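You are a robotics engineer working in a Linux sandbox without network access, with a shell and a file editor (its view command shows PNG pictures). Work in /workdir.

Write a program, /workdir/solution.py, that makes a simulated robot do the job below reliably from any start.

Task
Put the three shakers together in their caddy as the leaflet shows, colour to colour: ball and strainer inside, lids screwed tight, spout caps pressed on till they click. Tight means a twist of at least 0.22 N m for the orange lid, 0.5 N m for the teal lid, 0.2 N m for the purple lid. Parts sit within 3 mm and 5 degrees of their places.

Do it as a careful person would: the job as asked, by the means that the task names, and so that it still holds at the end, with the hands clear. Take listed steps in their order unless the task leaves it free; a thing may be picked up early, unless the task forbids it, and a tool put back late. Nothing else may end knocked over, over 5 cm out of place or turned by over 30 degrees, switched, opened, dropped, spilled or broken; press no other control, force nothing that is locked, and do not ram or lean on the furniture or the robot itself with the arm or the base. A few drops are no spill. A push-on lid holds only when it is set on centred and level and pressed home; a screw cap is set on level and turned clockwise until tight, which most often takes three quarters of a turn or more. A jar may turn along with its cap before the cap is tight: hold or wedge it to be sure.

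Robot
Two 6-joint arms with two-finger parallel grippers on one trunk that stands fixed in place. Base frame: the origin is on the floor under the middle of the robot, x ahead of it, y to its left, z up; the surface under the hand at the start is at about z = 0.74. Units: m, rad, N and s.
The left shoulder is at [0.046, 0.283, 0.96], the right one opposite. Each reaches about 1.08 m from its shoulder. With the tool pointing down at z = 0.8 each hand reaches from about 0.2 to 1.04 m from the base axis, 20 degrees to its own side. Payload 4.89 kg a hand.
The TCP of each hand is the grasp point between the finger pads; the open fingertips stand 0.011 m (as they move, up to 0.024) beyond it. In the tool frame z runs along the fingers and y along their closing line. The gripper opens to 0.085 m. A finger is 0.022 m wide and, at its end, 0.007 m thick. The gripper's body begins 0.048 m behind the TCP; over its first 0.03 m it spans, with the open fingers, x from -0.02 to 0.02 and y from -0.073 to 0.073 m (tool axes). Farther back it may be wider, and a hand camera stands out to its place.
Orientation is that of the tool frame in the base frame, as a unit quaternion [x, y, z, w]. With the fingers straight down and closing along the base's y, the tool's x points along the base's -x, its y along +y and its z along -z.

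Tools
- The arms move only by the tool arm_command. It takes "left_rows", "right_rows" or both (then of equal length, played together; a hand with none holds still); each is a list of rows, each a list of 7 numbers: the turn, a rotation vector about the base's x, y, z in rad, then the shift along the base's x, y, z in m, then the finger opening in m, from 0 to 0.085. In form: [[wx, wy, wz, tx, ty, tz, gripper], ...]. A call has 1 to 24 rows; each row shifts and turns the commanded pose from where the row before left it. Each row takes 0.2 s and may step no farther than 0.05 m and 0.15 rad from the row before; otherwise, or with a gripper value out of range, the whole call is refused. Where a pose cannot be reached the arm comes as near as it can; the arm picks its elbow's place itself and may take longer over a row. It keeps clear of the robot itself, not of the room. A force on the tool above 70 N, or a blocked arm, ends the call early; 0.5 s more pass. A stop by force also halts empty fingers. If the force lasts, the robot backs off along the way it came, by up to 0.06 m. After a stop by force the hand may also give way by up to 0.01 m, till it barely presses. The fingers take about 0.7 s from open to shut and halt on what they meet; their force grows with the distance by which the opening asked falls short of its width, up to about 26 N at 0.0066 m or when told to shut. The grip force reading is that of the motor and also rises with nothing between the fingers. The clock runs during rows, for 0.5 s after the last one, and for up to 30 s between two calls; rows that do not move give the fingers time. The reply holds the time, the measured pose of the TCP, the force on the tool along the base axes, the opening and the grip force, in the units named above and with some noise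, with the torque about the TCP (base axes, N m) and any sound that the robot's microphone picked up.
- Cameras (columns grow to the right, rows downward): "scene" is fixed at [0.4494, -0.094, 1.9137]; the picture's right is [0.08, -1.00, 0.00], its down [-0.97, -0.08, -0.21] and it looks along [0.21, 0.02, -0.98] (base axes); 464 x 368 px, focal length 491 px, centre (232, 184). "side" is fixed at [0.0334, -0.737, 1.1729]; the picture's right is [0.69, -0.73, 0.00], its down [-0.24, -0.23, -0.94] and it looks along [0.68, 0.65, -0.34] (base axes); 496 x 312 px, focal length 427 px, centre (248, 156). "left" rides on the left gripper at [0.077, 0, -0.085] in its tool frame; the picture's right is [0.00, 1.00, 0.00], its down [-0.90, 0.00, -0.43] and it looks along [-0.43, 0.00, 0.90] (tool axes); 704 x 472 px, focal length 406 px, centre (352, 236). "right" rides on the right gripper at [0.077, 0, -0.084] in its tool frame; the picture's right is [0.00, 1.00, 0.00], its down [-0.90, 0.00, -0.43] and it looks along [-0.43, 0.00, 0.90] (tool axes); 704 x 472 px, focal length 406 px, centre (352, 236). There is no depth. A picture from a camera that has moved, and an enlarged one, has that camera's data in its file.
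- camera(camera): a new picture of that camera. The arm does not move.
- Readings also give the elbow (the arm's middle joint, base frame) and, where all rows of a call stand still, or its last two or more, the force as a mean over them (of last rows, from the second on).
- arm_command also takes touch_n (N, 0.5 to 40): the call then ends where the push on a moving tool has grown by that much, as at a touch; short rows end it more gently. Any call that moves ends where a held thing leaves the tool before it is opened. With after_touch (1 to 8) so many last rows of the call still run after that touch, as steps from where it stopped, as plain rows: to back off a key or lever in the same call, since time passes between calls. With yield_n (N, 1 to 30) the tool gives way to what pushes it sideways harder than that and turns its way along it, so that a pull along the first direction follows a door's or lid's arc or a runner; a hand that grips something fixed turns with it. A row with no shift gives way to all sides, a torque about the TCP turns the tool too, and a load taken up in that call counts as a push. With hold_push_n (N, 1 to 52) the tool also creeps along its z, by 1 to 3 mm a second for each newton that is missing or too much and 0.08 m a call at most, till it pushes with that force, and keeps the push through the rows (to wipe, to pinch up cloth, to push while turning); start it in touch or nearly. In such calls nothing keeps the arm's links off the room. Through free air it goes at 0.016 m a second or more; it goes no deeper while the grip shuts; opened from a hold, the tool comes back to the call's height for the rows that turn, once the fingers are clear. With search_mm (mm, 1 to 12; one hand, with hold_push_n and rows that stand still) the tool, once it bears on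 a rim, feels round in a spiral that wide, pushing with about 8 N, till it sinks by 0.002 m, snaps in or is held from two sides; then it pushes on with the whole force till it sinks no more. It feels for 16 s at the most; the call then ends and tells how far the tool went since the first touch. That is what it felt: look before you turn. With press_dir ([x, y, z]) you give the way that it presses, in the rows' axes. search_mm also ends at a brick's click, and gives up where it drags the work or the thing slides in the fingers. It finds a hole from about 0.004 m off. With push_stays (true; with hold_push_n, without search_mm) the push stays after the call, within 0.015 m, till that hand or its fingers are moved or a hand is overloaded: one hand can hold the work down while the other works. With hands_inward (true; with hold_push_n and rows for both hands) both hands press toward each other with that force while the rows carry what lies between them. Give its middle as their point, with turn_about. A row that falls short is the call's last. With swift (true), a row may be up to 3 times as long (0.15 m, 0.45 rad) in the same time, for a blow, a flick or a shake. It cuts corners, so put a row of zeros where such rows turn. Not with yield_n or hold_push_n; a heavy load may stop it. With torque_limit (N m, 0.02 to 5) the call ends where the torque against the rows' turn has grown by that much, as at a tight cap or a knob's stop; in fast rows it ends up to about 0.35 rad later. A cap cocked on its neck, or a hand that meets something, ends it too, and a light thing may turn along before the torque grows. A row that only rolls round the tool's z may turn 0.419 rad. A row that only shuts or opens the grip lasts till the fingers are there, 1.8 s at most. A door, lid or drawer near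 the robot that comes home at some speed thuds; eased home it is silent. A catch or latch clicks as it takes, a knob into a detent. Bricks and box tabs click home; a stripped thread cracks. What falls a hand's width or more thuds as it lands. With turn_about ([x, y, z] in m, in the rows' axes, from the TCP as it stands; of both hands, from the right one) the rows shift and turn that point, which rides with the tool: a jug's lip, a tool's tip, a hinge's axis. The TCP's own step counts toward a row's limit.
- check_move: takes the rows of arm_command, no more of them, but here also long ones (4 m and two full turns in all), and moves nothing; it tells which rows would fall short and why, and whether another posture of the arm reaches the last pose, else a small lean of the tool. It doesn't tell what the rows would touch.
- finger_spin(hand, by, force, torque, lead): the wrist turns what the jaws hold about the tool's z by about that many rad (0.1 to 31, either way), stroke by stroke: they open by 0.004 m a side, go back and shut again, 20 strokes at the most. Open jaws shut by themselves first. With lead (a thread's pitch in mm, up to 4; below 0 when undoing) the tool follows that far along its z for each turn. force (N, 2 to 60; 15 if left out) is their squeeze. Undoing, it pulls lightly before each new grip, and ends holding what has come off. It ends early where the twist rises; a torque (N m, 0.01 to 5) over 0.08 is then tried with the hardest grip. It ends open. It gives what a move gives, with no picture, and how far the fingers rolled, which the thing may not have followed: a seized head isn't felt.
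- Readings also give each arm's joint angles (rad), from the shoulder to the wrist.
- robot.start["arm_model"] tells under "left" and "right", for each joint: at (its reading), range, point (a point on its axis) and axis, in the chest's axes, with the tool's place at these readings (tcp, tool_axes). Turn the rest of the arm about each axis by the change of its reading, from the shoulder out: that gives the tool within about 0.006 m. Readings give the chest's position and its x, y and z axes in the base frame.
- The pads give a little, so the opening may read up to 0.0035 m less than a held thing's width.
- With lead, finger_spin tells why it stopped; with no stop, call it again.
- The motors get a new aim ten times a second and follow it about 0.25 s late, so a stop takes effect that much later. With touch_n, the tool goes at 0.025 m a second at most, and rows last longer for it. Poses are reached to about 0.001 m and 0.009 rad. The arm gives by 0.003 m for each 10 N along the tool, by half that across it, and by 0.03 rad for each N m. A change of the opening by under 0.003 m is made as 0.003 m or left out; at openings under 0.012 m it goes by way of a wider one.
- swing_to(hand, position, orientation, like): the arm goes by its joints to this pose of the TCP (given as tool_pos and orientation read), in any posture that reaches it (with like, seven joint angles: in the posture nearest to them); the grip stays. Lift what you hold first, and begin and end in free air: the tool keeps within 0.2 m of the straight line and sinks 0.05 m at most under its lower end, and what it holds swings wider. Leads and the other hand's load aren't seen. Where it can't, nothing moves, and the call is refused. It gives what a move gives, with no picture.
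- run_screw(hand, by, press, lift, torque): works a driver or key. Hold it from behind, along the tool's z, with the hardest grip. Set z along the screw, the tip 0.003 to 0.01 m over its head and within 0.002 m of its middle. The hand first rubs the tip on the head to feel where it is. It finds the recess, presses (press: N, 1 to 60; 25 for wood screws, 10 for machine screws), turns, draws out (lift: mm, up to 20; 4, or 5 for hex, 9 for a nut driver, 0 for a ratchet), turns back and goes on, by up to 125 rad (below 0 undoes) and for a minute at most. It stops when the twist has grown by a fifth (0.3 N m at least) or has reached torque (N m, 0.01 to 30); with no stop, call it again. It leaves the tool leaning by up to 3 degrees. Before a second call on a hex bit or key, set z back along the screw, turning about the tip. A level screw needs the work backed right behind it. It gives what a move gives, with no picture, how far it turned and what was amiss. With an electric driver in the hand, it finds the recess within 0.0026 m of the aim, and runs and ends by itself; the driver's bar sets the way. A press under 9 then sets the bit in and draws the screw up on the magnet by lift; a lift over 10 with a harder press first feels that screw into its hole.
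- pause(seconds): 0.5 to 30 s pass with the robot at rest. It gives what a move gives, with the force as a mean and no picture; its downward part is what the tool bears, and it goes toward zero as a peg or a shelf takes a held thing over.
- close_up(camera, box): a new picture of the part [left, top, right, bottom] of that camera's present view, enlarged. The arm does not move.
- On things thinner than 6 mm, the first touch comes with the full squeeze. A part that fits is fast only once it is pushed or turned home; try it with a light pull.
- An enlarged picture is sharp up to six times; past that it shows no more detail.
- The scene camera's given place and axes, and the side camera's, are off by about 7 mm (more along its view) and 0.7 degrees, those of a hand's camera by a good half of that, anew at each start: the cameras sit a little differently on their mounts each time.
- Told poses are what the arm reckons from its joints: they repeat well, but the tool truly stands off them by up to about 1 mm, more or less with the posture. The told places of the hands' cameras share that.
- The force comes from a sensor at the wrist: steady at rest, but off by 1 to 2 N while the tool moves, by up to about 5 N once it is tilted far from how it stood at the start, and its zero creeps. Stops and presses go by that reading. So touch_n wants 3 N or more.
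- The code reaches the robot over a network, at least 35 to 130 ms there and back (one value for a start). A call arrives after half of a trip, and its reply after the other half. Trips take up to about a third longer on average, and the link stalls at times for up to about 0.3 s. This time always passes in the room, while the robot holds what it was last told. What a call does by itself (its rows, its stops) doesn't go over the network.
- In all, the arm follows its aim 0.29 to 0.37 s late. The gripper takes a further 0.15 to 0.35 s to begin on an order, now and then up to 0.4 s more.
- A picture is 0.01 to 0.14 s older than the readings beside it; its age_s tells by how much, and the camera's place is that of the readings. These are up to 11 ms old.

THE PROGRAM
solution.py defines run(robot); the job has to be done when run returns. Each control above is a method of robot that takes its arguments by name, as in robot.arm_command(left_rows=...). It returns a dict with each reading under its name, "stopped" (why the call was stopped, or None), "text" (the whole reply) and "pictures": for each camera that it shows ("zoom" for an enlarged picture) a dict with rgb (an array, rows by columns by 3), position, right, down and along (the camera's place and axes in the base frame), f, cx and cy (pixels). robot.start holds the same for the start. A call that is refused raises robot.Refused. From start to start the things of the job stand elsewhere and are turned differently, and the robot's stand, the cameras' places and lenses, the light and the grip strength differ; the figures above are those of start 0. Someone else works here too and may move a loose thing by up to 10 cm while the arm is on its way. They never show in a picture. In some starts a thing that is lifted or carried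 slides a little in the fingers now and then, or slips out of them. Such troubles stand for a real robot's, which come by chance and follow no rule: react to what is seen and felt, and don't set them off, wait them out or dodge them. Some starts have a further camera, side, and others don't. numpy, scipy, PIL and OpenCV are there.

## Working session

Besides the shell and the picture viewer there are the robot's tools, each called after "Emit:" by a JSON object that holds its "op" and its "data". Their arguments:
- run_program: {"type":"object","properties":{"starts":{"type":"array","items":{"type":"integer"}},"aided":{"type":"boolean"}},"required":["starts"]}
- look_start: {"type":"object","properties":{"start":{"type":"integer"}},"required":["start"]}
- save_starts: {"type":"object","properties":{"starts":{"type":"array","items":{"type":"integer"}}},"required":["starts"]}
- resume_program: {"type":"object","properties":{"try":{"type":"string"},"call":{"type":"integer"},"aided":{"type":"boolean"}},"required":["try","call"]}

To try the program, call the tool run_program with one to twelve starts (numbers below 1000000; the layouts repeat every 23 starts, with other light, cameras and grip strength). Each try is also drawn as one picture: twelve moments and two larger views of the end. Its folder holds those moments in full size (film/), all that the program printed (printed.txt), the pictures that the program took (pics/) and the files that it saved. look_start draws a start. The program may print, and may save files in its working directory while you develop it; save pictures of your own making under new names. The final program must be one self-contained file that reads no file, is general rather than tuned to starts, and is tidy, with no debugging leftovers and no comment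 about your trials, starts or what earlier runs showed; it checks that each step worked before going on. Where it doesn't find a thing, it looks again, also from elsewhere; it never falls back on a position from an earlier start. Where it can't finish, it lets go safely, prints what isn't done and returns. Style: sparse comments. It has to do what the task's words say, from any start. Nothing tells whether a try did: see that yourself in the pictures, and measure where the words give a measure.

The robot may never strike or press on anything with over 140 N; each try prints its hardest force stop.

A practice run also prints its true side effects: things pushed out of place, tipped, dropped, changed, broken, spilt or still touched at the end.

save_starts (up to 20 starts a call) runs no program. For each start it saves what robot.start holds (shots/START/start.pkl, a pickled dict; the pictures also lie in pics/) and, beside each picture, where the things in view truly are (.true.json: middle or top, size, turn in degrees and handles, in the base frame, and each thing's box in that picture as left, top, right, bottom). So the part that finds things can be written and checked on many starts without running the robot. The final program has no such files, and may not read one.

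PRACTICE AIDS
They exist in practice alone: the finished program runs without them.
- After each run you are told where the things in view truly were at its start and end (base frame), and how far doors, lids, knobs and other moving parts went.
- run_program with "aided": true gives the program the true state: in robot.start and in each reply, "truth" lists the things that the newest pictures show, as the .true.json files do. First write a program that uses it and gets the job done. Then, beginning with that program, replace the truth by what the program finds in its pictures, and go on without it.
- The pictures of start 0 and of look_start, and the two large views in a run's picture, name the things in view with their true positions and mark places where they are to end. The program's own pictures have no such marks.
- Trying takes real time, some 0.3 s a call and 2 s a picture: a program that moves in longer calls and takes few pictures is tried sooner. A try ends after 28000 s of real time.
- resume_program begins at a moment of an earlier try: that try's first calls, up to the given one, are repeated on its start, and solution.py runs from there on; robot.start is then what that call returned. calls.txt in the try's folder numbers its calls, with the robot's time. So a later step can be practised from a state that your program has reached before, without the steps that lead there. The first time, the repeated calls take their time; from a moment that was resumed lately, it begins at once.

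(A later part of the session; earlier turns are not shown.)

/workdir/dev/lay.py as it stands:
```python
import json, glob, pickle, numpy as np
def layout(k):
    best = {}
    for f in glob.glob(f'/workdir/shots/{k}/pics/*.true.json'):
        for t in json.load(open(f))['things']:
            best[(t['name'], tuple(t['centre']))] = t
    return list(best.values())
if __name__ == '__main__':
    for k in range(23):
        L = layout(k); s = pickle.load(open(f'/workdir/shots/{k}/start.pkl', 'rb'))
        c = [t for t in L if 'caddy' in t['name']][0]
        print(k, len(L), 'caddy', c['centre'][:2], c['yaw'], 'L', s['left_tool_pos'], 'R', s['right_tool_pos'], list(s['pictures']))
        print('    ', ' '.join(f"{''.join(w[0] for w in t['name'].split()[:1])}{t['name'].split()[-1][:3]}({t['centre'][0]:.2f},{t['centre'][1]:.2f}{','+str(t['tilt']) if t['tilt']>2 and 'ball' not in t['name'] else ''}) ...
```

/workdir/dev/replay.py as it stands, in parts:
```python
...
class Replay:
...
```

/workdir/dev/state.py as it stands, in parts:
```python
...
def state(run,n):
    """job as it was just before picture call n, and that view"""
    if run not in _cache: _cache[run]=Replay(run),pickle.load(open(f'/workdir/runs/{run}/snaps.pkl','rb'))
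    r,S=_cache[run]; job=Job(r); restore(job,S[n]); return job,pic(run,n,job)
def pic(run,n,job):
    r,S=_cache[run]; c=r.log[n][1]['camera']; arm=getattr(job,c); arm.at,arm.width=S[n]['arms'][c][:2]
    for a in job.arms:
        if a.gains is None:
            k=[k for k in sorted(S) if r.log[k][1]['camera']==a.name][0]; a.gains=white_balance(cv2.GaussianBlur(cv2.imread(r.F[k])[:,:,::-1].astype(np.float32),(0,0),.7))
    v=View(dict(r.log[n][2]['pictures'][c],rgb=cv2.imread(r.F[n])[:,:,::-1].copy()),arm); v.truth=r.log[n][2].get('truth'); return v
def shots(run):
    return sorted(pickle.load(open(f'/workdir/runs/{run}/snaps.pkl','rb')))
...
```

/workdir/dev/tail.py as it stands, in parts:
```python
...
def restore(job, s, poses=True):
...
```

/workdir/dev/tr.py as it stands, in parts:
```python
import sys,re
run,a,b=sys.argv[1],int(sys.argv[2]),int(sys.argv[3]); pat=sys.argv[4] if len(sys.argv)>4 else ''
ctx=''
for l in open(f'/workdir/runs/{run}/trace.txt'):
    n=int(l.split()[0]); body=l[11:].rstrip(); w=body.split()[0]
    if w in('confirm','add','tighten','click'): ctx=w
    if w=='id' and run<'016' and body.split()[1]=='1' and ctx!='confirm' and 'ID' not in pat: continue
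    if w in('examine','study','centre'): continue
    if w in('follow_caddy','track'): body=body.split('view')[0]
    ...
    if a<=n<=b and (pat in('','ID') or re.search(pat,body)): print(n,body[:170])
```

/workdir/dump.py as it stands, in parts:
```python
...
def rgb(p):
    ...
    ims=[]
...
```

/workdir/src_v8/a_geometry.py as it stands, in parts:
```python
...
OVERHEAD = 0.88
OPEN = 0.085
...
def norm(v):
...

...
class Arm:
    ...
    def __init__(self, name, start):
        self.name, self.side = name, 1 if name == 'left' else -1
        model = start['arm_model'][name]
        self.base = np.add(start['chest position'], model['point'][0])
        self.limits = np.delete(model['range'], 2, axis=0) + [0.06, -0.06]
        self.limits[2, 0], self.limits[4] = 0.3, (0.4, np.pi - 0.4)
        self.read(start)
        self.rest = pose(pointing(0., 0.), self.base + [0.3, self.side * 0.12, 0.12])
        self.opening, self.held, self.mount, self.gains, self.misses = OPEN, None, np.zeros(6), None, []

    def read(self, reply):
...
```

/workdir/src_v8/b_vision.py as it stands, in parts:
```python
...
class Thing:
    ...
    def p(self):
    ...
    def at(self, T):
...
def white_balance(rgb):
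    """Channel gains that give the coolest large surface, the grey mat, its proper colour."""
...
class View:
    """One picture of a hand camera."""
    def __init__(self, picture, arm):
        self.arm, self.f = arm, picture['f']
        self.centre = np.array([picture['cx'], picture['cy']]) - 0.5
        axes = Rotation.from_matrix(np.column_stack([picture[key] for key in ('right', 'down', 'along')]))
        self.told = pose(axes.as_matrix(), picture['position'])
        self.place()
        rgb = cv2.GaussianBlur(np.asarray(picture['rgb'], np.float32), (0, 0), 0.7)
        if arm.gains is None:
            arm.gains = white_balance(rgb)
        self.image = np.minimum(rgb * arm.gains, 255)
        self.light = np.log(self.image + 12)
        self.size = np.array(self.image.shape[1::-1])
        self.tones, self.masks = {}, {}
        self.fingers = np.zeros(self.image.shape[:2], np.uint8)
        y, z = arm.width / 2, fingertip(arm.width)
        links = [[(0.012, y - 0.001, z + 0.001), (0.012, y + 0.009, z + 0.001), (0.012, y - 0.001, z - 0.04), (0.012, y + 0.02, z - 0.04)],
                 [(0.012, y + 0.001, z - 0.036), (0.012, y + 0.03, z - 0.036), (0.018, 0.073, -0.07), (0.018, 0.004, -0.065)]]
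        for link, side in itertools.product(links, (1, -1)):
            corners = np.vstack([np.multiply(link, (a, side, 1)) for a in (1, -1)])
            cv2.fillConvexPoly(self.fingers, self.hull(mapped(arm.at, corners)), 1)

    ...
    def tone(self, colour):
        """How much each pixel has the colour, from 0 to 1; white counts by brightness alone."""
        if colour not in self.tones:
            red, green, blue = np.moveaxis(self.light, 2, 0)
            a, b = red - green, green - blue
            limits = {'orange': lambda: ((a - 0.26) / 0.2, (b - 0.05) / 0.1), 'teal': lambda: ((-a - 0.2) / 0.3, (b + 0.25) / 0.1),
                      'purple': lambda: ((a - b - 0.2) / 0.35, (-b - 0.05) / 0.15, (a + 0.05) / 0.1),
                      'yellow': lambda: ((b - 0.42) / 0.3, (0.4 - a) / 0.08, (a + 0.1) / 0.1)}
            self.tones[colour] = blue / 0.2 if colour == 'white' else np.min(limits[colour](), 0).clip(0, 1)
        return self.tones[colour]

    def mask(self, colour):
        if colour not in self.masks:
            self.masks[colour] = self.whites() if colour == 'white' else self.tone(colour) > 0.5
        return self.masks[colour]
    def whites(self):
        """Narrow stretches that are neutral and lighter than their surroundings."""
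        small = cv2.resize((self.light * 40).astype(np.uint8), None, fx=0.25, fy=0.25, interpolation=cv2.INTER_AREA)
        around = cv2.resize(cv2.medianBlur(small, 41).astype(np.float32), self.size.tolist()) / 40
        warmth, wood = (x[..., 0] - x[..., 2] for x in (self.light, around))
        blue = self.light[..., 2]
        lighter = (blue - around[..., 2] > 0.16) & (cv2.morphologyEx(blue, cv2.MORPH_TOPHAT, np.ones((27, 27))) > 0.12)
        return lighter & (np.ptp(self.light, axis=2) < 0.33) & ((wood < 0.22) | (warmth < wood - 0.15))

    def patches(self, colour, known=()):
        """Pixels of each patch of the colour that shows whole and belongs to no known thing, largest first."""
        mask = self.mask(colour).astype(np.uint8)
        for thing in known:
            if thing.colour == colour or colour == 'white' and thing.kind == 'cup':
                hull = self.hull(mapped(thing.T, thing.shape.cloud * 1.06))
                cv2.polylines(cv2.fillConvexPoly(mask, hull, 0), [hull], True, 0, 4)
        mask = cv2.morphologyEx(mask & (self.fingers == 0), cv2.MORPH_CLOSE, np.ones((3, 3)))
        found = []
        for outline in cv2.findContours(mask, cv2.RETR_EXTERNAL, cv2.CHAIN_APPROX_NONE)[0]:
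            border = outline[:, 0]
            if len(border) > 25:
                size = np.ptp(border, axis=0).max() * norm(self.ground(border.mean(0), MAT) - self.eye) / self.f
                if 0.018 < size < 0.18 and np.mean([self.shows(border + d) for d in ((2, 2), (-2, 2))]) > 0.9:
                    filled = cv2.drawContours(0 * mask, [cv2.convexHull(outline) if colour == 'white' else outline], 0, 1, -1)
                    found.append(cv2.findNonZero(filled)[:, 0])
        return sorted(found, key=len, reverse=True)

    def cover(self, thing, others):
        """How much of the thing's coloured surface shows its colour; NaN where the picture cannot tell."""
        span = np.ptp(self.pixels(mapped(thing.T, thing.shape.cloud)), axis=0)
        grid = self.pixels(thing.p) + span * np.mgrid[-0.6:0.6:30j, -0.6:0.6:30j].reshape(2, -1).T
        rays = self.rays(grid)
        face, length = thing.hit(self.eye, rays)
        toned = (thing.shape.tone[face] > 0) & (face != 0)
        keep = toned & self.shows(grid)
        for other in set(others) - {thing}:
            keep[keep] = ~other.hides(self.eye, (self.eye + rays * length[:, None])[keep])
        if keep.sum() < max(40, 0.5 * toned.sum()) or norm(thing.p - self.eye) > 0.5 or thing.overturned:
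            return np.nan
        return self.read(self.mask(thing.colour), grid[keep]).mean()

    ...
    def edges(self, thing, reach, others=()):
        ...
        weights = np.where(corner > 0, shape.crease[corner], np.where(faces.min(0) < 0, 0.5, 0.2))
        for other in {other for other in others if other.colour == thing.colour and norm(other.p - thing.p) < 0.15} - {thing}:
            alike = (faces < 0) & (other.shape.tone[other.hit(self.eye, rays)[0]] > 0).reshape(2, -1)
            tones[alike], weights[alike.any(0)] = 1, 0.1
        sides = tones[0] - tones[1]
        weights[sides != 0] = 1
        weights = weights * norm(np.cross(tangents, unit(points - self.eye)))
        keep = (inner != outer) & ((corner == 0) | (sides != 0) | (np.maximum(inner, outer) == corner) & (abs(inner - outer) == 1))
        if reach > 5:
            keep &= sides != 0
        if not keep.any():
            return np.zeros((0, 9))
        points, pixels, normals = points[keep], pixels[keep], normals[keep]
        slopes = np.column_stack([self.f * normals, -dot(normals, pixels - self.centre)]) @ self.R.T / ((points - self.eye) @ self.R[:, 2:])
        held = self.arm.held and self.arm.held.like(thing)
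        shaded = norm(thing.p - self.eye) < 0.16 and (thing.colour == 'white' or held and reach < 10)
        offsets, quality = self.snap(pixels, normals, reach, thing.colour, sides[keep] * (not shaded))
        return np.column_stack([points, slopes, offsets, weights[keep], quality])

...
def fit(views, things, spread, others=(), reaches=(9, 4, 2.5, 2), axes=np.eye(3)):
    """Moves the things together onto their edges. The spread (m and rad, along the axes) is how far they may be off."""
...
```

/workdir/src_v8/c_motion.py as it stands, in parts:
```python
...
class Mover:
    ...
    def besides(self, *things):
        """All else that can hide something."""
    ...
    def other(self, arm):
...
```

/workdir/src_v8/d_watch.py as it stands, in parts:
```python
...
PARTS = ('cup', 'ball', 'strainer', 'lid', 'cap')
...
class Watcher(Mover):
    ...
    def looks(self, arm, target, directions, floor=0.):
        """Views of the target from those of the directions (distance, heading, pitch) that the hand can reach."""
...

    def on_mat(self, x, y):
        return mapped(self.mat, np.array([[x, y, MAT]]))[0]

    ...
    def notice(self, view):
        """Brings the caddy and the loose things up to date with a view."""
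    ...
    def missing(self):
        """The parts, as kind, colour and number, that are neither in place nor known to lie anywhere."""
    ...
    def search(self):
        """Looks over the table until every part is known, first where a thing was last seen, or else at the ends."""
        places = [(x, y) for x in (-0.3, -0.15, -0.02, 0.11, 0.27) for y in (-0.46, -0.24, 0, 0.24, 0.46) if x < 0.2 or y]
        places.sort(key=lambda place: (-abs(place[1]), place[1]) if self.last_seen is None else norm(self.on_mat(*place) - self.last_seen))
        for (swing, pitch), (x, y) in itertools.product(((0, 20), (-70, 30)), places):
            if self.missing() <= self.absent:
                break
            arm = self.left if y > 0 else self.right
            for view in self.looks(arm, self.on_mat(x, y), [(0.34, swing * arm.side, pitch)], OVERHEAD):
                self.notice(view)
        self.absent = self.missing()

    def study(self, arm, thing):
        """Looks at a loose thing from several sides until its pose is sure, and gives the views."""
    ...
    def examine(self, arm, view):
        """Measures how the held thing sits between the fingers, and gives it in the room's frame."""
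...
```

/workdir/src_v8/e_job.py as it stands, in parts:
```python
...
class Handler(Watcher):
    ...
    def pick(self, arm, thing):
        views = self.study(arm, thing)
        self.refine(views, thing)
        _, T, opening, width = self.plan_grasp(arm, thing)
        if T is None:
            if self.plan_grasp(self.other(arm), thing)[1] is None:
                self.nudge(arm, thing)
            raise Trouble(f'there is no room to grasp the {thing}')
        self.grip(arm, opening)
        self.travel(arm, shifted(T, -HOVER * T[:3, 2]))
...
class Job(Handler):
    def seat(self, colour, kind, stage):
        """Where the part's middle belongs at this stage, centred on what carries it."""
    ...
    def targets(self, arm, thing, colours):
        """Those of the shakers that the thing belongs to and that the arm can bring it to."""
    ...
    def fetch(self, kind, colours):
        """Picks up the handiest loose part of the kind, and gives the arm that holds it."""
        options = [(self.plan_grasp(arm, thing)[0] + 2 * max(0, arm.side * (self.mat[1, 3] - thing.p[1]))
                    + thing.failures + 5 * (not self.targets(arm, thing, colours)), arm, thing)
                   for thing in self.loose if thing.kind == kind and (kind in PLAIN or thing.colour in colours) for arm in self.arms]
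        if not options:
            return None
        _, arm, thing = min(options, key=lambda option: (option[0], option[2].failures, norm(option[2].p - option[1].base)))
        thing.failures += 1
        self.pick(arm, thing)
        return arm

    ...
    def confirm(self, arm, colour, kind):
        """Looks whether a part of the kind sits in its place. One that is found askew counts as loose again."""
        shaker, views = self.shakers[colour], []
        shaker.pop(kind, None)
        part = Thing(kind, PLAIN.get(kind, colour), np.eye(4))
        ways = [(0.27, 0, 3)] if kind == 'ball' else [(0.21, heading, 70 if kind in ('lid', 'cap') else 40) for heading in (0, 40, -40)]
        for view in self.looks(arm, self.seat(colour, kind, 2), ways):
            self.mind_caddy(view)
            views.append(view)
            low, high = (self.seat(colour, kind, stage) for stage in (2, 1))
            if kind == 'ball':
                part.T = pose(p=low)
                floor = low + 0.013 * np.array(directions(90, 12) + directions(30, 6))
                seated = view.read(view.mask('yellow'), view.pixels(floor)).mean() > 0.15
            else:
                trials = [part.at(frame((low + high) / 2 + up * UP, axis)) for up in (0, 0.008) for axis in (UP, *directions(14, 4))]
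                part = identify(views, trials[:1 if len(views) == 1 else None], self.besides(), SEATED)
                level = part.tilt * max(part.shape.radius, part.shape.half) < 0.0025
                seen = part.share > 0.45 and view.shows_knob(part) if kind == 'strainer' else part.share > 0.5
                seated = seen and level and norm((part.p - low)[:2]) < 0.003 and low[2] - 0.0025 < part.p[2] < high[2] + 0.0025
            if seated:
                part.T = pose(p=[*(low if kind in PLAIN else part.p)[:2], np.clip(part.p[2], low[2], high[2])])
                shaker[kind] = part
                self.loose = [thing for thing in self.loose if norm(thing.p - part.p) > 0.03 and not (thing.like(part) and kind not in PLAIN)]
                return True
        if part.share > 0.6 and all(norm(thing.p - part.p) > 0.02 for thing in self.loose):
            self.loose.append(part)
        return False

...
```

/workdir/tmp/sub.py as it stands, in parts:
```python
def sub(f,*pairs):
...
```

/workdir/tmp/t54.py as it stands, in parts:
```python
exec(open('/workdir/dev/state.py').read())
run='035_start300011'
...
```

View /workdir/tmp/a.png

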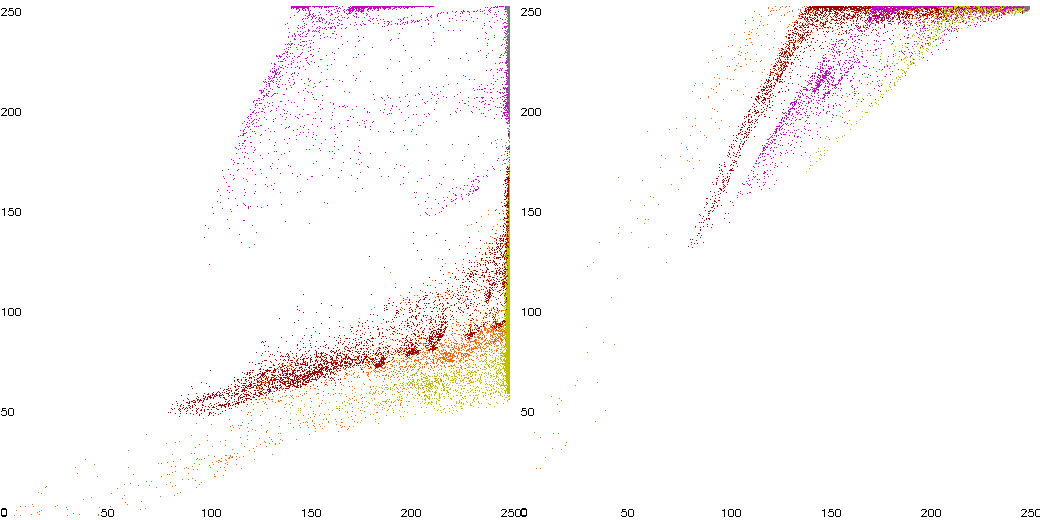

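```bash
cd /workdir && export OMP_NUM_THREADS=1 && cat tmp/sub.py && cat dev/snap_code.py | head -70 && cat build.sh && python3 dev/tr.py 035_start300011 196 2003 'track|-> False|Trouble|FAIL|forget|^ *[0-9]+ +[0-9.]+ (add|tighten|click)' | cut -c1-150 | head -120
```

```text
def sub(f,*pairs):
    s=open(f).read()
    for a,b in pairs:
        assert s.count(a)==1,(a,s.count(a)); s=s.replace(a,b)
    open(f,'w').write(s)

SNAPS = {}
def snapshot(job):
    t = lambda x: x and (x.kind, x.colour, x.T.copy(), x.share, x.failures)
    return dict(shakers={c: {k: t(x) if isinstance(x, Thing) else x for k, x in s.items()} for c, s in job.shakers.items()}, loose=[t(x) for x in job.loose],
                mat=job.mat, leaflet=job.leaflet, arms={a.name: (a.at.copy(), a.width, a.opening, a.mount.copy(), t(a.held)) for a in job.arms})
def restore(job, s, poses=True):
    def t(x):
        if not x: return x
        y = Thing(*x[:3]); y.share, y.failures = x[3:]; return y
    job.shakers = {c: {k: t(x) if isinstance(x, tuple) else x for k, x in d.items()} for c, d in s['shakers'].items()}
    job.loose, job.mat, job.leaflet = [t(x) for x in s['loose']], s['mat'], s['leaflet']
    for a in job.arms:
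        at, width, a.opening, a.mount, held = s['arms'][a.name]; a.held = t(held)
        if poses: a.at, a.width = at, width
        a.gains = s.get('gains', {}).get(a.name)
_photo = Job.photo
def photo(self, arm):
    SNAPS[len(REC[0].log)] = snapshot(self); return _photo(self, arm)
Job.photo = photo
#!/bin/bash
cd /workdir
cat src/a_geometry.py src/b_vision.py src/c_motion.py src/d_watch.py src/e_job.py > solution.py
[ "$1" = final ] || cat dev/tail.py ${2:-} >> solution.py
python -m py_compile solution.py && python -m pyflakes solution.py 2>/dev/null; wc -l solution.py
206    forget <strainer [.516 .072 .759] tilt 1.3 sh .94>
256    forget <purple lid [.508 -.182 .767] tilt 1.8 sh .59>
256    forget <strainer [.535 -.182 .761] tilt 11.7 sh .84>
262    forget <strainer [.515 .072 .759] tilt .8 sh .94>
322      forget <ball [.459 -.440 .753] tilt .0 sh .77>
325      track 
325        -> False
327      -> False
329      track 
329        -> False
331      -> False
333      track 
350      forget <ball [.455 -.339 .754] tilt .0 sh .67>
353      track 
370      forget <ball [.600 -.567 .754] tilt .0 sh .74>
373      track 
373        -> False
375      -> False
377      track 
377        -> False
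379      -> False
381      track 
381        -> False
383      -> False
385      track 
385        -> False
387      -> False
397        forget <strainer [.515 .072 .759] tilt .2 sh .89>
405      forget <ball [.401 -.120 .754] tilt .0 sh .70>
408      track 
408        -> False
410      -> False
412      track 
412        -> False
414      -> False
416      track 
416        -> False
418      -> False
420      track 
420        -> False
436      -> False
448    forget <purple cap [.394 -.215 .748] tilt 22.2 sh .65>
514    forget <strainer [.510 .069 .76] tilt .9 sh .92>
516    forget <purple cap [.393 -.215 .750] tilt 5.1 sh .59>
535      forget <ball [.545 .093 .763] tilt .0 sh .79>
538      track 
548    forget <strainer [.511 .069 .759] tilt .0 sh .89>
556    forget <ball [.648 -.344 .752] tilt .0 sh .59>
558    forget <purple cap [.393 -.225 .759] tilt 43.1 sh .57>
606    forget <strainer [.510 .069 .759] tilt 1.9 sh .95>
663      forget <strainer [.511 .069 .759] tilt .0 sh .84>
666      track 
683      forget <strainer [.631 .411 .751] tilt .0 sh .85>
686      track 
703      forget <strainer [.461 .172 .755] tilt 14.3 sh .83>
706      track 
720      -> False
726      -> False
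732      -> False
792    forget <purple cap [.394 -.214 .746] tilt 8.6 sh .68>
850        forget <purple cap [.388 -.224 .758] tilt 45.1 sh .60>
856        forget <strainer [.535 -.181 .761] tilt 13.5 sh .70>
861        forget <purple lid [.508 -.182 .767] tilt 1.8 sh .47>
867      -> False
873      -> False
879      -> False
885    forget <orange cap [.661 -.360 .747] tilt .3 sh .81>
940        forget <ball [.649 -.345 .754] tilt .0 sh .59>
946      forget <purple lid [.505 -.183 .770] tilt .0 sh .79>
949      track 
963      -> False
969      -> False
971        forget <orange cap [.653 -.354 .753] tilt 1.1 sh .89>
979      forget <teal lid [.802 -.419 .761] tilt .0 sh .67>
982      track 
997      -> False
1021    forget <purple cap [.393 -.215 .748] tilt .0 sh .56>
1133    -> False
1139      -> False
1209    forget <purple cap [.393 -.215 .751] tilt 7.1 sh .57>
1258    -> False
1454      -> False
1460      -> False
1524    forget <purple cap [.393 -.215 .750] tilt 6.8 sh .55>
1530    forget <purple cap [.388 -.224 .758] tilt 45.2 sh .62>
1590      forget <teal cap [.507 -.528 .756] tilt .0 sh .60>
1593      track 
1610      -> False
1610    -> False
1616      -> False
1752        forget <ball [.649 -.344 .753] tilt .0 sh .58>
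1758      forget <purple cap [.394 -.216 .749] tilt .0 sh .83>
1761      track 
1780      -> False
1887    -> False
1894      -> False
2001    -> False
```

```bash
cd /workdir && export OMP_NUM_THREADS=1 && python3 - <<'E'
import sys; sys.path.insert(0,'tmp')
from sub import sub
sub('src/a_geometry.py',("        self.opening, self.held, self.mount, self.gains, self.misses = OPEN, None, np.zeros(6), None, []\n",
"        self.opening, self.held, self.misses = OPEN, None, []\n        self.mount, self.gains, self.dazzled = np.zeros(6), None, False\n"))
sub('src/b_vision.py',
("            arm.gains = white_balance(rgb)\n","            arm.dazzled = (rgb.max(2) > 250).mean() > 0.35\n            arm.gains = np.ones(3, np.float32) if arm.dazzled else white_balance(rgb)\n"),
("""np.min(limits[colour](), 0).clip(0, 1)
""","""np.min(limits[colour](), 0).clip(0, 1)
            if self.arm.dazzled and colour in ('orange', 'yellow'):
                # With red at its limit, the two look alike.
                either = (self.image[..., 0] > 240) * (a < 0.46) * ((b - 0.3) / 0.25).clip(0, 1)
                self.tones[colour] = np.maximum(self.tones[colour], either)
"""),
("""                    found.append(cv2.findNonZero(filled)[:, 0])
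""","""                    found.append(cv2.findNonZero(filled)[:, 0])
        if self.arm.dazzled and colour == 'orange':
            found = [pixels for pixels in found if np.percentile(self.read(self.light, pixels) @ [1, -1, 0], 92) > 0.3]
"""),
("""        if reach > 5:
            keep &= sides != 0
""","""        if reach > 5:
            keep &= sides != 0
        if self.arm.dazzled:
            keep &= (sides != 0) | (np.min([self.read(self.image, pixels + k * normals) for k in (-2, 0, 2)], (0, 2)) < 245)
"""),
("""        return lighter & (np.ptp(self.light, axis=2) < 0.33) & ((wood < 0.22) | (warmth < wood - 0.15))""",
"""        return lighter & (np.ptp(self.light, axis=2) < 0.33) & ((wood < 0.22) | (warmth < wood - 0.15)) & (not self.arm.dazzled)"""),
("""        if keep.sum() < max(40, 0.5 * toned.sum()) or norm(thing.p - self.eye) > 0.5 or thing.overturned:
""","""        washed = self.arm.dazzled and thing.colour == 'white'
        if keep.sum() < max(40, 0.5 * toned.sum()) or norm(thing.p - self.eye) > 0.5 or thing.overturned or washed:
"""))
sub('dev/state.py',("a.gains=white_balance(cv2.GaussianBlur(cv2.imread(r.F[k])[:,:,::-1].astype(np.float32),(0,0),.7))","View(dict(r.log[k][2]['pictures'][a.name],rgb=cv2.imread(r.F[k])[:,:,::-1].copy()),a)"))
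E
cat > tmp/t55.py <<'E'
exec(open('/workdir/dev/state.py').read())
run='035_start300011'
r=Replay(run); S=[n for n in shots(run) if r.log[n][1]['camera']=='right']
for n in S[5:34]:
    job,v=state(run,n)
    if job.leaflet is None or n<28: j2,_=state(run,31); job.mat,job.leaflet=j2.mat,j2.leaflet
    job.loose=[]; job.notice(v)
    print(n,'; '.join('%s %.3f %.3f t%.0f %.2f'%(t,*t.p[:2],np.degrees(t.tilt),t.share) for t in job.loose))
for n in (325,329,333,353,373,377,381,385,408,412,416,420,949,982,1593,1761):
    n=max(k for k in shots(run) if k<=n); job,v=state(run,n); arm=v.arm
    t=job.examine(arm,v); col=min(job.shakers,key=lambda c:norm((job.shakers[c]['well'].p-t.p)[:2]))
    shaker=job.shakers[col]; group = [shaker[kind] for kind in PARTS if kind in shaker and kind != 'ball']; trial=[x.at(x.T) for x in group]
    sh=fit([v], trial, (0.004, 0.004, 1e-4, 1e-4, 1e-4, 0.02), [t, *job.besides(*group)])
    print(n,arm.name,t,'%.2f'%t.share,col,'%.2f'%sh,(trial[0].p-group[0].p)*1000)
E
python3 tmp/t55.py
```

```text
13 teal lid 0.810 -0.420 t1 0.85; yellow ball 0.601 -0.568 t0 0.75
15 teal lid 0.823 -0.419 t0 0.85; teal cap 0.504 -0.527 t33 0.65; yellow ball 0.457 -0.339 t0 0.71; yellow ball 0.461 -0.441 t0 0.73; yellow ball 0.602 -0.568 t0 0.61
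31 teal cap 0.519 -0.526 t1 0.75
33 teal cap 0.511 -0.527 t7 0.82; yellow ball 0.455 -0.340 t0 0.66; yellow ball 0.460 -0.440 t0 0.73; yellow ball 0.601 -0.567 t0 0.73
35 teal cap 0.508 -0.529 t6 0.82; yellow ball 0.460 -0.441 t0 0.65; yellow ball 0.601 -0.567 t0 0.71; yellow ball 0.650 -0.345 t0 0.57
37 yellow ball 0.601 -0.567 t0 0.71; yellow ball 0.649 -0.346 t0 0.55
39 teal lid 0.805 -0.416 t0 0.83
53 yellow ball 0.462 -0.441 t0 0.73; yellow ball 0.458 -0.339 t0 0.72
55 yellow ball 0.460 -0.440 t0 0.71; yellow ball 0.456 -0.340 t0 0.75
57 teal lid 0.811 -0.421 t1 0.89; teal cap 0.509 -0.533 t3 0.79; yellow ball 0.460 -0.441 t0 0.73; yellow ball 0.456 -0.340 t0 0.79; yellow ball 0.602 -0.569 t0 0.70
59 teal lid 0.804 -0.420 t0 0.81; yellow ball 0.601 -0.568 t0 0.74
61 teal lid 0.804 -0.420 t1 0.78
75 purple lid 0.508 -0.182 t2 0.59; white strainer 0.536 -0.187 t11 0.78
77 yellow ball 0.456 -0.339 t0 0.78
79 purple lid 0.506 -0.183 t8 0.68; yellow ball 0.456 -0.340 t0 0.76
81 
83 yellow ball 0.603 -0.565 t0 0.67; yellow ball 0.461 -0.438 t0 0.71; yellow ball 0.456 -0.337 t0 0.70
85 orange cap 0.648 -0.346 t99 0.71; teal cap 0.510 -0.522 t3 0.81; yellow ball 0.460 -0.439 t0 0.78; yellow ball 0.456 -0.338 t0 0.68
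87 teal lid 0.809 -0.410 t0 0.87; teal cap 0.507 -0.522 t1 0.83; yellow ball 0.601 -0.566 t0 0.74
89 teal lid 0.805 -0.412 t0 0.85; teal cap 0.503 -0.523 t1 0.85; yellow ball 0.600 -0.567 t0 0.68; yellow ball 0.454 -0.338 t0 0.70
91 
105 purple lid 0.510 -0.175 t2 0.68; purple cap 0.389 -0.224 t45 0.66; yellow ball 0.462 -0.439 t0 0.73
107 teal cap 0.509 -0.528 t3 0.75; purple lid 0.507 -0.173 t1 0.73; purple cap 0.393 -0.225 t42 0.55; yellow ball 0.600 -0.567 t0 0.71; yellow ball 0.460 -0.440 t0 0.72; yellow ball 0.456 -0.337 t0 0.67
109 teal lid 0.807 -0.417 t0 0.83; yellow ball 0.459 -0.440 t0 0.74; yellow ball 0.454 -0.338 t0 0.72
111 teal lid 0.804 -0.418 t1 0.84; purple lid 0.501 -0.175 t1 0.70
113 teal lid 0.803 -0.417 t0 0.80
127 
129 purple lid 0.505 -0.181 t1 0.56
131 
325 right yellow ball 0.84 orange 0.29 [-1.0695  1.624  -0.0042]
329 right yellow ball 0.83 orange 0.33 [-1.0414 -0.1925 -0.0025]
333 right yellow ball 0.85 orange 0.37 [-1.3654 -0.2933  0.0017]
353 right yellow ball 0.80 teal 0.35 [-1.7047 -0.0953 -0.0031]
373 right yellow ball 0.82 purple 0.18 [-2.832   1.4363  0.0027]
377 right yellow ball 0.82 purple 0.18 [-3.1126  2.1335 -0.0001]
381 right yellow ball 0.82 purple 0.22 [-1.6989  0.9378 -0.0124]
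385 right yellow ball 0.82 purple 0.16 [-2.9693  1.5784  0.004 ]
408 right yellow ball 0.84 purple 0.21 [-1.9266  1.1851 -0.0121]
412 right yellow ball 0.83 purple 0.18 [-3.4125  1.5905  0.0018]
416 right yellow ball 0.83 purple 0.18 [-3.072   2.0191 -0.0005]
420 right yellow ball 0.83 purple 0.17 [-2.7626  2.3974  0.002 ]
949 left purple lid 0.79 purple 0.61 [0.625  0.0815 0.0419]
982 right teal lid 0.67 teal 0.34 [-1.1256  1.5546  0.033 ]
1593 right teal cap 0.74 teal 0.77 [-0.3156  0.9005 -0.0023]
1761 left purple cap 0.71 purple 0.76 [-0.0302 -1.7702  0.0884]
```

```bash
cd /workdir && export OMP_NUM_THREADS=1 && grep -n dazzled src/*.py | wc -l; cat dev/data.py | head -30; cat > tmp/t56.py <<'E'
exec(open('/workdir/dev/state.py').read())
job,v=state('035_start300011',35); print(job.right.dazzled,job.right.gains,v.image.max(),(v.image.max(2)>250).mean())
E
python3 tmp/t56.py
```

```text
8
import pickle, glob, cv2, numpy as np, sys
sys.path.insert(0,'/workdir'); sys.path.insert(0,'/workdir/dev')
from dump import sheet
from lay import layout
np.set_printoptions(precision=4,suppress=True,linewidth=200)
RUNS={int(f.split('start')[1].split('/')[0]):f for f in sorted(glob.glob('/workdir/runs/01[234]_start*/log.pkl'))}
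def load(k):
    L=pickle.load(open(RUNS.get(k,k),'rb'))
    for l in L: l['pic']['rgb']=cv2.imdecode(l['pic']['rgb'],1)
    return L
def src(*names):
    return ''.join(open(f'/workdir/src/{n}.py').read() for n in names)
False [1.0637 1.1705 1.    ] 255.0 0.6291018634437596
```

```bash
cd /workdir && export OMP_NUM_THREADS=1 && python3 - <<'E'
import sys; sys.path.insert(0,'tmp')
from sub import sub
sub('dev/state.py',("restore(job,S[n]); return","restore(job,S[n]); job.left.gains=job.right.gains=None; return"))
E
python3 tmp/t56.py; python3 tmp/t55.py
```

```text
True [1. 1. 1.] 254.99998 0.6140667132126348
13 orange lid 0.710 -0.578 t8 0.80; teal lid 0.809 -0.420 t1 0.79; yellow ball 0.601 -0.568 t0 0.72
15 orange lid 0.718 -0.580 t8 0.82; orange cap 0.648 -0.347 t101 0.74; teal lid 0.821 -0.419 t0 0.84; teal cap 0.506 -0.528 t28 0.73; purple lid 0.506 -0.181 t1 0.79; purple cap 0.394 -0.214 t15 0.74; yellow ball 0.456 -0.339 t0 0.66; yellow ball 0.460 -0.441 t0 0.74; yellow ball 0.602 -0.568 t0 0.61
31 teal cap 0.519 -0.526 t1 0.78
33 teal cap 0.511 -0.527 t7 0.83; yellow ball 0.455 -0.341 t0 0.73; yellow ball 0.460 -0.440 t0 0.70; yellow ball 0.601 -0.567 t0 0.75
35 orange lid 0.711 -0.577 t8 0.78; orange cap 0.652 -0.342 t2 0.86; teal cap 0.508 -0.529 t5 0.82; yellow ball 0.460 -0.441 t0 0.78; yellow ball 0.601 -0.567 t0 0.77
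37 orange cap 0.649 -0.342 t3 0.82; yellow ball 0.601 -0.567 t0 0.78
39 teal lid 0.805 -0.417 t1 0.75
53 yellow ball 0.462 -0.441 t0 0.74; yellow ball 0.458 -0.339 t0 0.71
55 orange cap 0.657 -0.346 t2 0.84; purple cap 0.394 -0.216 t170 0.63; yellow ball 0.456 -0.340 t0 0.78; yellow ball 0.460 -0.440 t0 0.71
57 orange cap 0.652 -0.347 t1 0.79; teal lid 0.810 -0.421 t0 0.81; teal cap 0.509 -0.533 t3 0.77; purple lid 0.505 -0.181 t1 0.76; yellow ball 0.460 -0.441 t0 0.73; yellow ball 0.456 -0.340 t0 0.82; yellow ball 0.602 -0.569 t0 0.70
59 orange lid 0.709 -0.578 t8 0.80; teal lid 0.804 -0.420 t0 0.69; yellow ball 0.601 -0.568 t0 0.74
61 teal lid 0.803 -0.420 t1 0.68
75 purple lid 0.506 -0.182 t1 0.80; purple cap 0.390 -0.212 t23 0.61
77 purple lid 0.505 -0.182 t1 0.70; purple cap 0.394 -0.214 t8 0.55; yellow ball 0.456 -0.339 t0 0.77
79 orange cap 0.653 -0.352 t2 0.85; purple lid 0.510 -0.194 t140 0.78; yellow ball 0.456 -0.340 t0 0.76
81 orange cap 0.650 -0.350 t1 0.80
83 yellow ball 0.603 -0.565 t0 0.68; yellow ball 0.461 -0.438 t0 0.72; yellow ball 0.456 -0.338 t0 0.72
85 orange cap 0.654 -0.336 t5 0.84; teal cap 0.510 -0.523 t5 0.81; yellow ball 0.460 -0.439 t0 0.79; yellow ball 0.456 -0.337 t0 0.67
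87 orange cap 0.652 -0.335 t6 0.81; teal lid 0.808 -0.411 t0 0.80; teal cap 0.507 -0.522 t2 0.80; yellow ball 0.601 -0.566 t0 0.74
89 orange lid 0.708 -0.577 t9 0.80; teal lid 0.805 -0.413 t1 0.77; teal cap 0.503 -0.523 t2 0.83; yellow ball 0.600 -0.567 t0 0.67; yellow ball 0.454 -0.338 t0 0.70
91 orange lid 0.708 -0.576 t8 0.79; orange cap 0.643 -0.331 t3 0.83
105 orange cap 0.659 -0.341 t2 0.84; purple lid 0.507 -0.178 t1 0.78; purple cap 0.389 -0.222 t40 0.69; yellow ball 0.461 -0.439 t0 0.71
107 teal cap 0.509 -0.528 t2 0.72; purple lid 0.506 -0.176 t0 0.81; yellow ball 0.600 -0.567 t0 0.73; yellow ball 0.460 -0.440 t0 0.73; yellow ball 0.456 -0.339 t0 0.71
109 orange cap 0.651 -0.342 t1 0.86; teal lid 0.806 -0.417 t0 0.77; purple cap 0.391 -0.208 t2 0.64; yellow ball 0.459 -0.440 t0 0.78; yellow ball 0.455 -0.338 t0 0.70
111 orange cap 0.648 -0.343 t2 0.80; teal lid 0.803 -0.418 t0 0.75; purple lid 0.502 -0.178 t1 0.78
113 orange cap 0.645 -0.340 t2 0.85; teal lid 0.802 -0.417 t0 0.73
127 purple lid 0.505 -0.181 t1 0.77; purple cap 0.395 -0.213 t4 0.73
129 purple lid 0.504 -0.182 t1 0.72; purple cap 0.394 -0.216 t18 0.67
131 purple lid 0.505 -0.181 t0 0.73; purple cap 0.396 -0.215 t30 0.56
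325 right yellow ball 0.85 orange 0.46 [-1.2229  1.7037 -0.008 ]
329 right yellow ball 0.84 orange 0.46 [-1.0353 -0.1716 -0.006 ]
333 right yellow ball 0.85 orange 0.44 [-1.319  -0.2932  0.0003]
353 right yellow ball 0.81 teal 0.52 [-1.7727 -0.0857 -0.0062]
373 right yellow ball 0.83 purple 0.39 [-1.8867  0.7128 -0.0078]
377 right yellow ball 0.83 purple 0.42 [-1.5252  0.9609 -0.0092]
381 right yellow ball 0.83 purple 0.48 [-1.4672  0.8499 -0.0115]
385 right yellow ball 0.83 purple 0.43 [-1.8787  0.7173 -0.0107]
408 right yellow ball 0.84 purple 0.46 [-1.6246  1.1409 -0.014 ]
412 right yellow ball 0.84 purple 0.39 [-1.7656  0.5293 -0.0069]
416 right yellow ball 0.84 purple 0.45 [-1.6283  0.6684 -0.0085]
420 right yellow ball 0.84 purple 0.41 [-1.3001  1.2216 -0.0096]
949 left purple lid 0.79 purple 0.61 [0.625  0.0815 0.0419]
982 right teal lid 0.68 teal 0.35 [-1.09    1.5521  0.0362]
1593 right teal cap 0.77 teal 0.79 [-0.2386  0.8879 -0.0179]
1761 left purple cap 0.71 purple 0.76 [-0.0302 -1.7702  0.0884]
```

```bash
cd /workdir && export OMP_NUM_THREADS=1 && cat dev/tail.py | head -90; python3 - <<'E'
import sys,glob,json; sys.path.insert(0,'/workdir/dev')
import re
for k in range(23):
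    f=glob.glob(f'/workdir/runs/03[45]_start{299989+k}/trace.txt')
    if not f: continue
    L=[l for l in open(f[0]).read().split('\n')[:30] if re.search(r'<\w+ (cup|strainer)',l) and l.split()[2].startswith('<')]
    print(k,[(re.search(r'<\w+ (\w)',l).group(1), float(l.split('[')[1].split()[1])) for l in L])
E
```

```text
import sys, pickle, time, traceback, functools
np.set_printoptions(precision=4, suppress=True, linewidth=200)
TRACE, DEPTH, REC = [], [0], [None]

def pack(r):
    r = dict(r); r['pictures'] = {k: {a: b for a, b in v.items() if a != 'rgb'} for k, v in r.get('pictures', {}).items()}
    return r

class Recorder:
    def __init__(s, robot):
        s.r, s.start, s.Refused, s.log, s.t, s.truth = robot, robot.start, robot.Refused, [('start', {}, pack(robot.start))], 0, None
    def __getattr__(s, name):
        def call(**k):
            try: r = getattr(s.r, name)(**k)
            except s.r.Refused as e:
                s.log.append((name, k, str(e))); raise
            s.log.append((name, k, pack(r))); s.t = r.get('t', s.t); s.truth = r.get('truth') or s.truth
            if r.get('stopped'): note('   STOP', r['stopped'][:110])
            if 'heard' in r['text']: note('   HEARD', r['text'].split('heard')[1][:50].replace('\n', ' '))
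            return r
        return call

def note(*a):
    TRACE.append(f'{len(REC[0].log) - 1:4d} {REC[0].t:6.1f} ' + '  ' * DEPTH[0] + ' '.join(map(str, a)))

def show(x):
    if isinstance(x, Thing):
        s = f'<{x} {x.p} tilt {np.degrees(x.tilt):.1f} sh {x.share:.2f}'
        near = [t for t in REC[0].truth or () if x.kind in t['name'].split()[-1] and norm(x.p - t['centre']) < .03]
        if near: s += f' err {np.round(1000 * (x.p - near[0]["centre"]), 1)} ttilt {near[0]["tilt"]}'
        return s + '>'
    if isinstance(x, Arm): return x.name
    if isinstance(x, View): return 'view'
    if isinstance(x, np.ndarray) and x.shape == (4, 4): return f'T{x[:3, 3]} z{np.round(x[:3, 2], 2)} y{np.round(x[:3, 1], 2)}'
    if isinstance(x, (list, tuple)): return '[' + ', '.join(map(show, x)) + ']'
    if isinstance(x, float): return f'{x:.4f}'
    return str(x)

def traced(cls, name, result=True):
    f = getattr(cls, name)
    def g(self, *a, **k):
        note(name, *map(show, a)); DEPTH[0] += 1
        try:
            r = f(self, *a, **k)
            if r is not None and result: note('->', show(r))
            if name in ('survey', 'search'):
                if name == 'survey': note('mat', show(self.mat), 'leaflet', show(self.leaflet), 'mounts', self.left.mount, self.right.mount); [note(show(t)) for t in self.things]
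                else: note('absent', self.absent)
            if name in ('study',): note('=', show(a[-1]))
            return r
        except Exception as e:
            if not hasattr(e, 'seen'):
                e.seen = 1; note('!!!', e)
                if not isinstance(e, Trouble): print('BUG', traceback.format_exc()[-900:])
            raise
        finally: DEPTH[0] -= 1
    setattr(cls, name, g)

for name in TRACED if 'TRACED' in globals() else 'survey locate_caddy study examine pick set_down add aim lower press confirm centre run_down hold_cup twist tighten click track nudge forget'.split():
    if hasattr(Job, name): traced(Job, name, name != 'study')

_identify = identify
def identify(views, *a):
    best = _identify(views, *a)
    if DEPTH[0] and sys._getframe(1).f_code.co_name in ('confirm', 'study'): note('id', len(views), show(best), f'lead {best.lead:.0f}')
    return best


SNAPS = {}
def snapshot(job):
    t = lambda x: x and (x.kind, x.colour, x.T.copy(), x.share, x.failures)
    return dict(shakers={c: {k: t(x) if isinstance(x, Thing) else x for k, x in s.items()} for c, s in job.shakers.items()}, loose=[t(x) for x in job.loose],
                mat=job.mat, leaflet=job.leaflet, arms={a.name: (a.at.copy(), a.width, a.opening, a.mount.copy(), t(a.held)) for a in job.arms}, gains={a.name: a.gains for a in job.arms})
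def restore(job, s, poses=True):
    def t(x):
        if not x: return x
        y = Thing(*x[:3]); y.share, y.failures = x[3:]; return y
    job.shakers = {c: {k: t(x) if isinstance(x, tuple) else x for k, x in d.items()} for c, d in s['shakers'].items()}
    job.loose, job.mat, job.leaflet = [t(x) for x in s['loose']], s['mat'], s['leaflet']
    for a in job.arms:
        at, width, a.opening, a.mount, held = s['arms'][a.name]; a.held = t(held)
        if poses: a.at, a.width = at, width
        a.gains = s.get('gains', {}).get(a.name)
_photo = Job.photo
def photo(self, arm):
    SNAPS[len(REC[0].log)] = snapshot(self); return _photo(self, arm)
Job.photo = photo

0 [('c', 0.2039), ('s', -0.0371), ('s', 0.1601), ('c', 0.5102), ('c', 0.1989), ('s', 0.3633)]
1 [('c', 0.1034), ('s', 0.3013), ('s', 0.1976), ('s', 0.34), ('c', 0.3726), ('c', 0.5136)]
2 [('c', 0.2411), ('c', 0.2539), ('c', 0.0882), ('s', 0.1547), ('s', 0.0468), ('s', -0.0261)]
3 [('c', 0.0629), ('s', 0.1021), ('s', -0.0236), ('c', 0.284), ('c', 0.3325), ('s', 0.3545)]
4 [('c', 0.3051), ('c', 0.1196), ('s', -0.049), ('s', 0.1147), ('c', 0.4356), ('s', 0.3088)]
5 [('c', 0.122), ('s', 0.2085), ('s', 0.2522), ('s', 0.3613), ('c', 0.4459), ('c', 0.4449)]
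6 [('c', 0.0716), ('s', 0.2234), ('s', 0.2353), ('c', 0.2374), ('s', 0.4137)]
7 [('c', 0.1631), ('s', 0.1353), ('s', 0.1588), ('c', 0.3847), ('c', 0.0597), ('s', 0.3022)]
8 [('c', -0.1151), ('c', 0.1051), ('s', 0.2093), ('s', -0.0048), ('s', 0.2884), ('c', 0.2402)]
9 [('s', 0.2516), ('s', 0.2591), ('c', 0.5121), ('c', 0.2924), ('s', 0.3965), ('c', 0.5377)]
10 [('c', 0.0218), ('c', -0.0182), ('s', 0.1323), ('s', 0.1368), ('s', 0.2677), ('c', -0.0296)]
11 [('s', 0.0791), ('s', 0.1541), ('s', 0.3568), ('c', 0.2607), ('c', 0.344), ('c', 0.4933)]
12 [('c', 0.1737), ('c', 0.2958), ('c', 0.0942), ('s', -0.4327), ('s', 0.446), ('s', 0.2624), ('s', 0.4498)]
13 [('c', 0.255), ('c', 0.3072), ('c', 0.1694), ('s', -0.056), ('s', 0.2201), ('s', 0.0867)]
14 [('s', 0.3151), ('s', -0.0161), ('s', 0.1273), ('c', -0.0587), ('c', 0.1341), ('c', 0.3582)]
15 [('s', 0.1344), ('s', 0.2834), ('s', 0.3126), ('c', 0.2469), ('c', 0.0228)]
16 [('c', 0.1751), ('c', 0.0817), ('s', 0.1134), ('s', -0.1655), ('s', 0.2406), ('c', 0.3996)]
17 [('c', 0.2952), ('c', 0.1467), ('s', 0.0173), ('c', 0.2328), ('s', 0.4259), ('s', 0.0507)]
18 [('c', -0.1146), ('s', 0.2231), ('s', 0.3309), ('c', 0.2941), ('c', 0.188), ('s', 0.4084)]
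19 [('c', 0.2889), ('c', -0.1243), ('s', 0.1128), ('s', 0.3723), ('s', -0.5082), ('c', 0.2751), ('s', 0.1833)]
20 [('c', 0.0728), ('s', -0.1799), ('s', 0.2096), ('s', 0.1132), ('c', 0.3411), ('c', -0.0173)]
21 [('c', -0.0534), ('c', 0.1561), ('s', 0.0047), ('s', 0.2501), ('c', 0.1171), ('s', 0.253)]
22 [('c', 0.1982), ('c', 0.3064), ('s', 0.4114), ('c', 0.359), ('s', 0.1723), ('s', 0.0715)]
```

```bash
cd /workdir && export OMP_NUM_THREADS=1 && python3 - <<'E'
import sys; sys.path.insert(0,'tmp')
from sub import sub
sub('src/d_watch.py',
("""    def on_mat(self, x, y):""","""    def looker(self, arm, kind):
        \"\"\"The arm that is to look in this one's stead: a dazzled camera hardly shows what is white or clear.\"\"\"
        return self.other(arm) if arm.dazzled and kind in ('cup', 'strainer') else arm

    def on_mat(self, x, y):"""),
("""            arm = self.left if y > 0 else self.right
            for view in self.looks(arm, self.on_mat(x, y), [(0.34, swing * arm.side, pitch)], OVERHEAD):
                self.notice(view)
""","""            nearer = self.left if y > 0 else self.right
            for arm in self.arms:
                if any(self.looker(nearer, part[0]) is arm for part in self.missing() - self.absent):
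                    for view in self.looks(arm, self.on_mat(x, y), [(0.34, swing * nearer.side, pitch)], OVERHEAD):
                        self.notice(view)
"""))
sub('src/e_job.py',
("views = self.study(arm, thing)","views = self.study(self.looker(arm, thing.kind), thing)"),
("for view in self.looks(arm, self.seat(colour, kind, 2), ways):","for view in self.looks(self.looker(arm, kind), self.seat(colour, kind, 2), ways):"),
("+ thing.failures + 5 * (not self.targets(arm, thing, colours)), arm, thing)","+ thing.failures + 2 * arm.dazzled + 5 * (not self.targets(arm, thing, colours)), arm, thing)"))
E
cat > dev/dazzle.py <<'E'

_View_init = View.__init__
def _bright(self, picture, arm):
    if arm.name == 'left' and not REAL[0]:
        picture = dict(picture, rgb=np.minimum(np.asarray(picture['rgb'], np.float32) * GAIN[0], 254))
    _View_init(self, picture, arm)
View.__init__ = _bright
REAL, GAIN, _run2 = [False], [2.], run
def run(robot):
    REAL[0] = np.median(robot.start['pictures']['right']['rgb']) > 240
    GAIN[0] = 270 / max(np.median(robot.start['pictures']['left']['rgb']), 115)
    print('gain', GAIN, REAL)
    _run2(robot)
E
tail -25 dev/tail.py; ./build.sh dev dev/dazzle.py
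```

```text
    return dict(shakers={c: {k: t(x) if isinstance(x, Thing) else x for k, x in s.items()} for c, s in job.shakers.items()}, loose=[t(x) for x in job.loose],
                mat=job.mat, leaflet=job.leaflet, arms={a.name: (a.at.copy(), a.width, a.opening, a.mount.copy(), t(a.held)) for a in job.arms}, gains={a.name: a.gains for a in job.arms})
def restore(job, s, poses=True):
    def t(x):
        if not x: return x
        y = Thing(*x[:3]); y.share, y.failures = x[3:]; return y
    job.shakers = {c: {k: t(x) if isinstance(x, tuple) else x for k, x in d.items()} for c, d in s['shakers'].items()}
    job.loose, job.mat, job.leaflet = [t(x) for x in s['loose']], s['mat'], s['leaflet']
    for a in job.arms:
        at, width, a.opening, a.mount, held = s['arms'][a.name]; a.held = t(held)
        if poses: a.at, a.width = at, width
        a.gains = s.get('gains', {}).get(a.name)
_photo = Job.photo
def photo(self, arm):
    SNAPS[len(REC[0].log)] = snapshot(self); return _photo(self, arm)
Job.photo = photo

main = run
def run(robot):
    rec = REC[0] = Recorder(robot); t0, c0 = time.time(), time.process_time()
    try: main(rec)
    except Exception: print(traceback.format_exc()[-1500:])
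    print(f'[sim {rec.t:.0f} s, calls {len(rec.log)}, pictures {sum(x[0] == "camera" for x in rec.log)}, real {time.time() - t0:.0f} s, cpu {time.process_time() - c0:.0f} s]')
    if 'REPLAY' not in globals():
        open('trace.txt', 'w').write('\n'.join(TRACE) + '\n'); pickle.dump(rec.log, open('log.pkl', 'wb')); pickle.dump(SNAPS, open('snaps.pkl', 'wb'))
1692 solution.py
```

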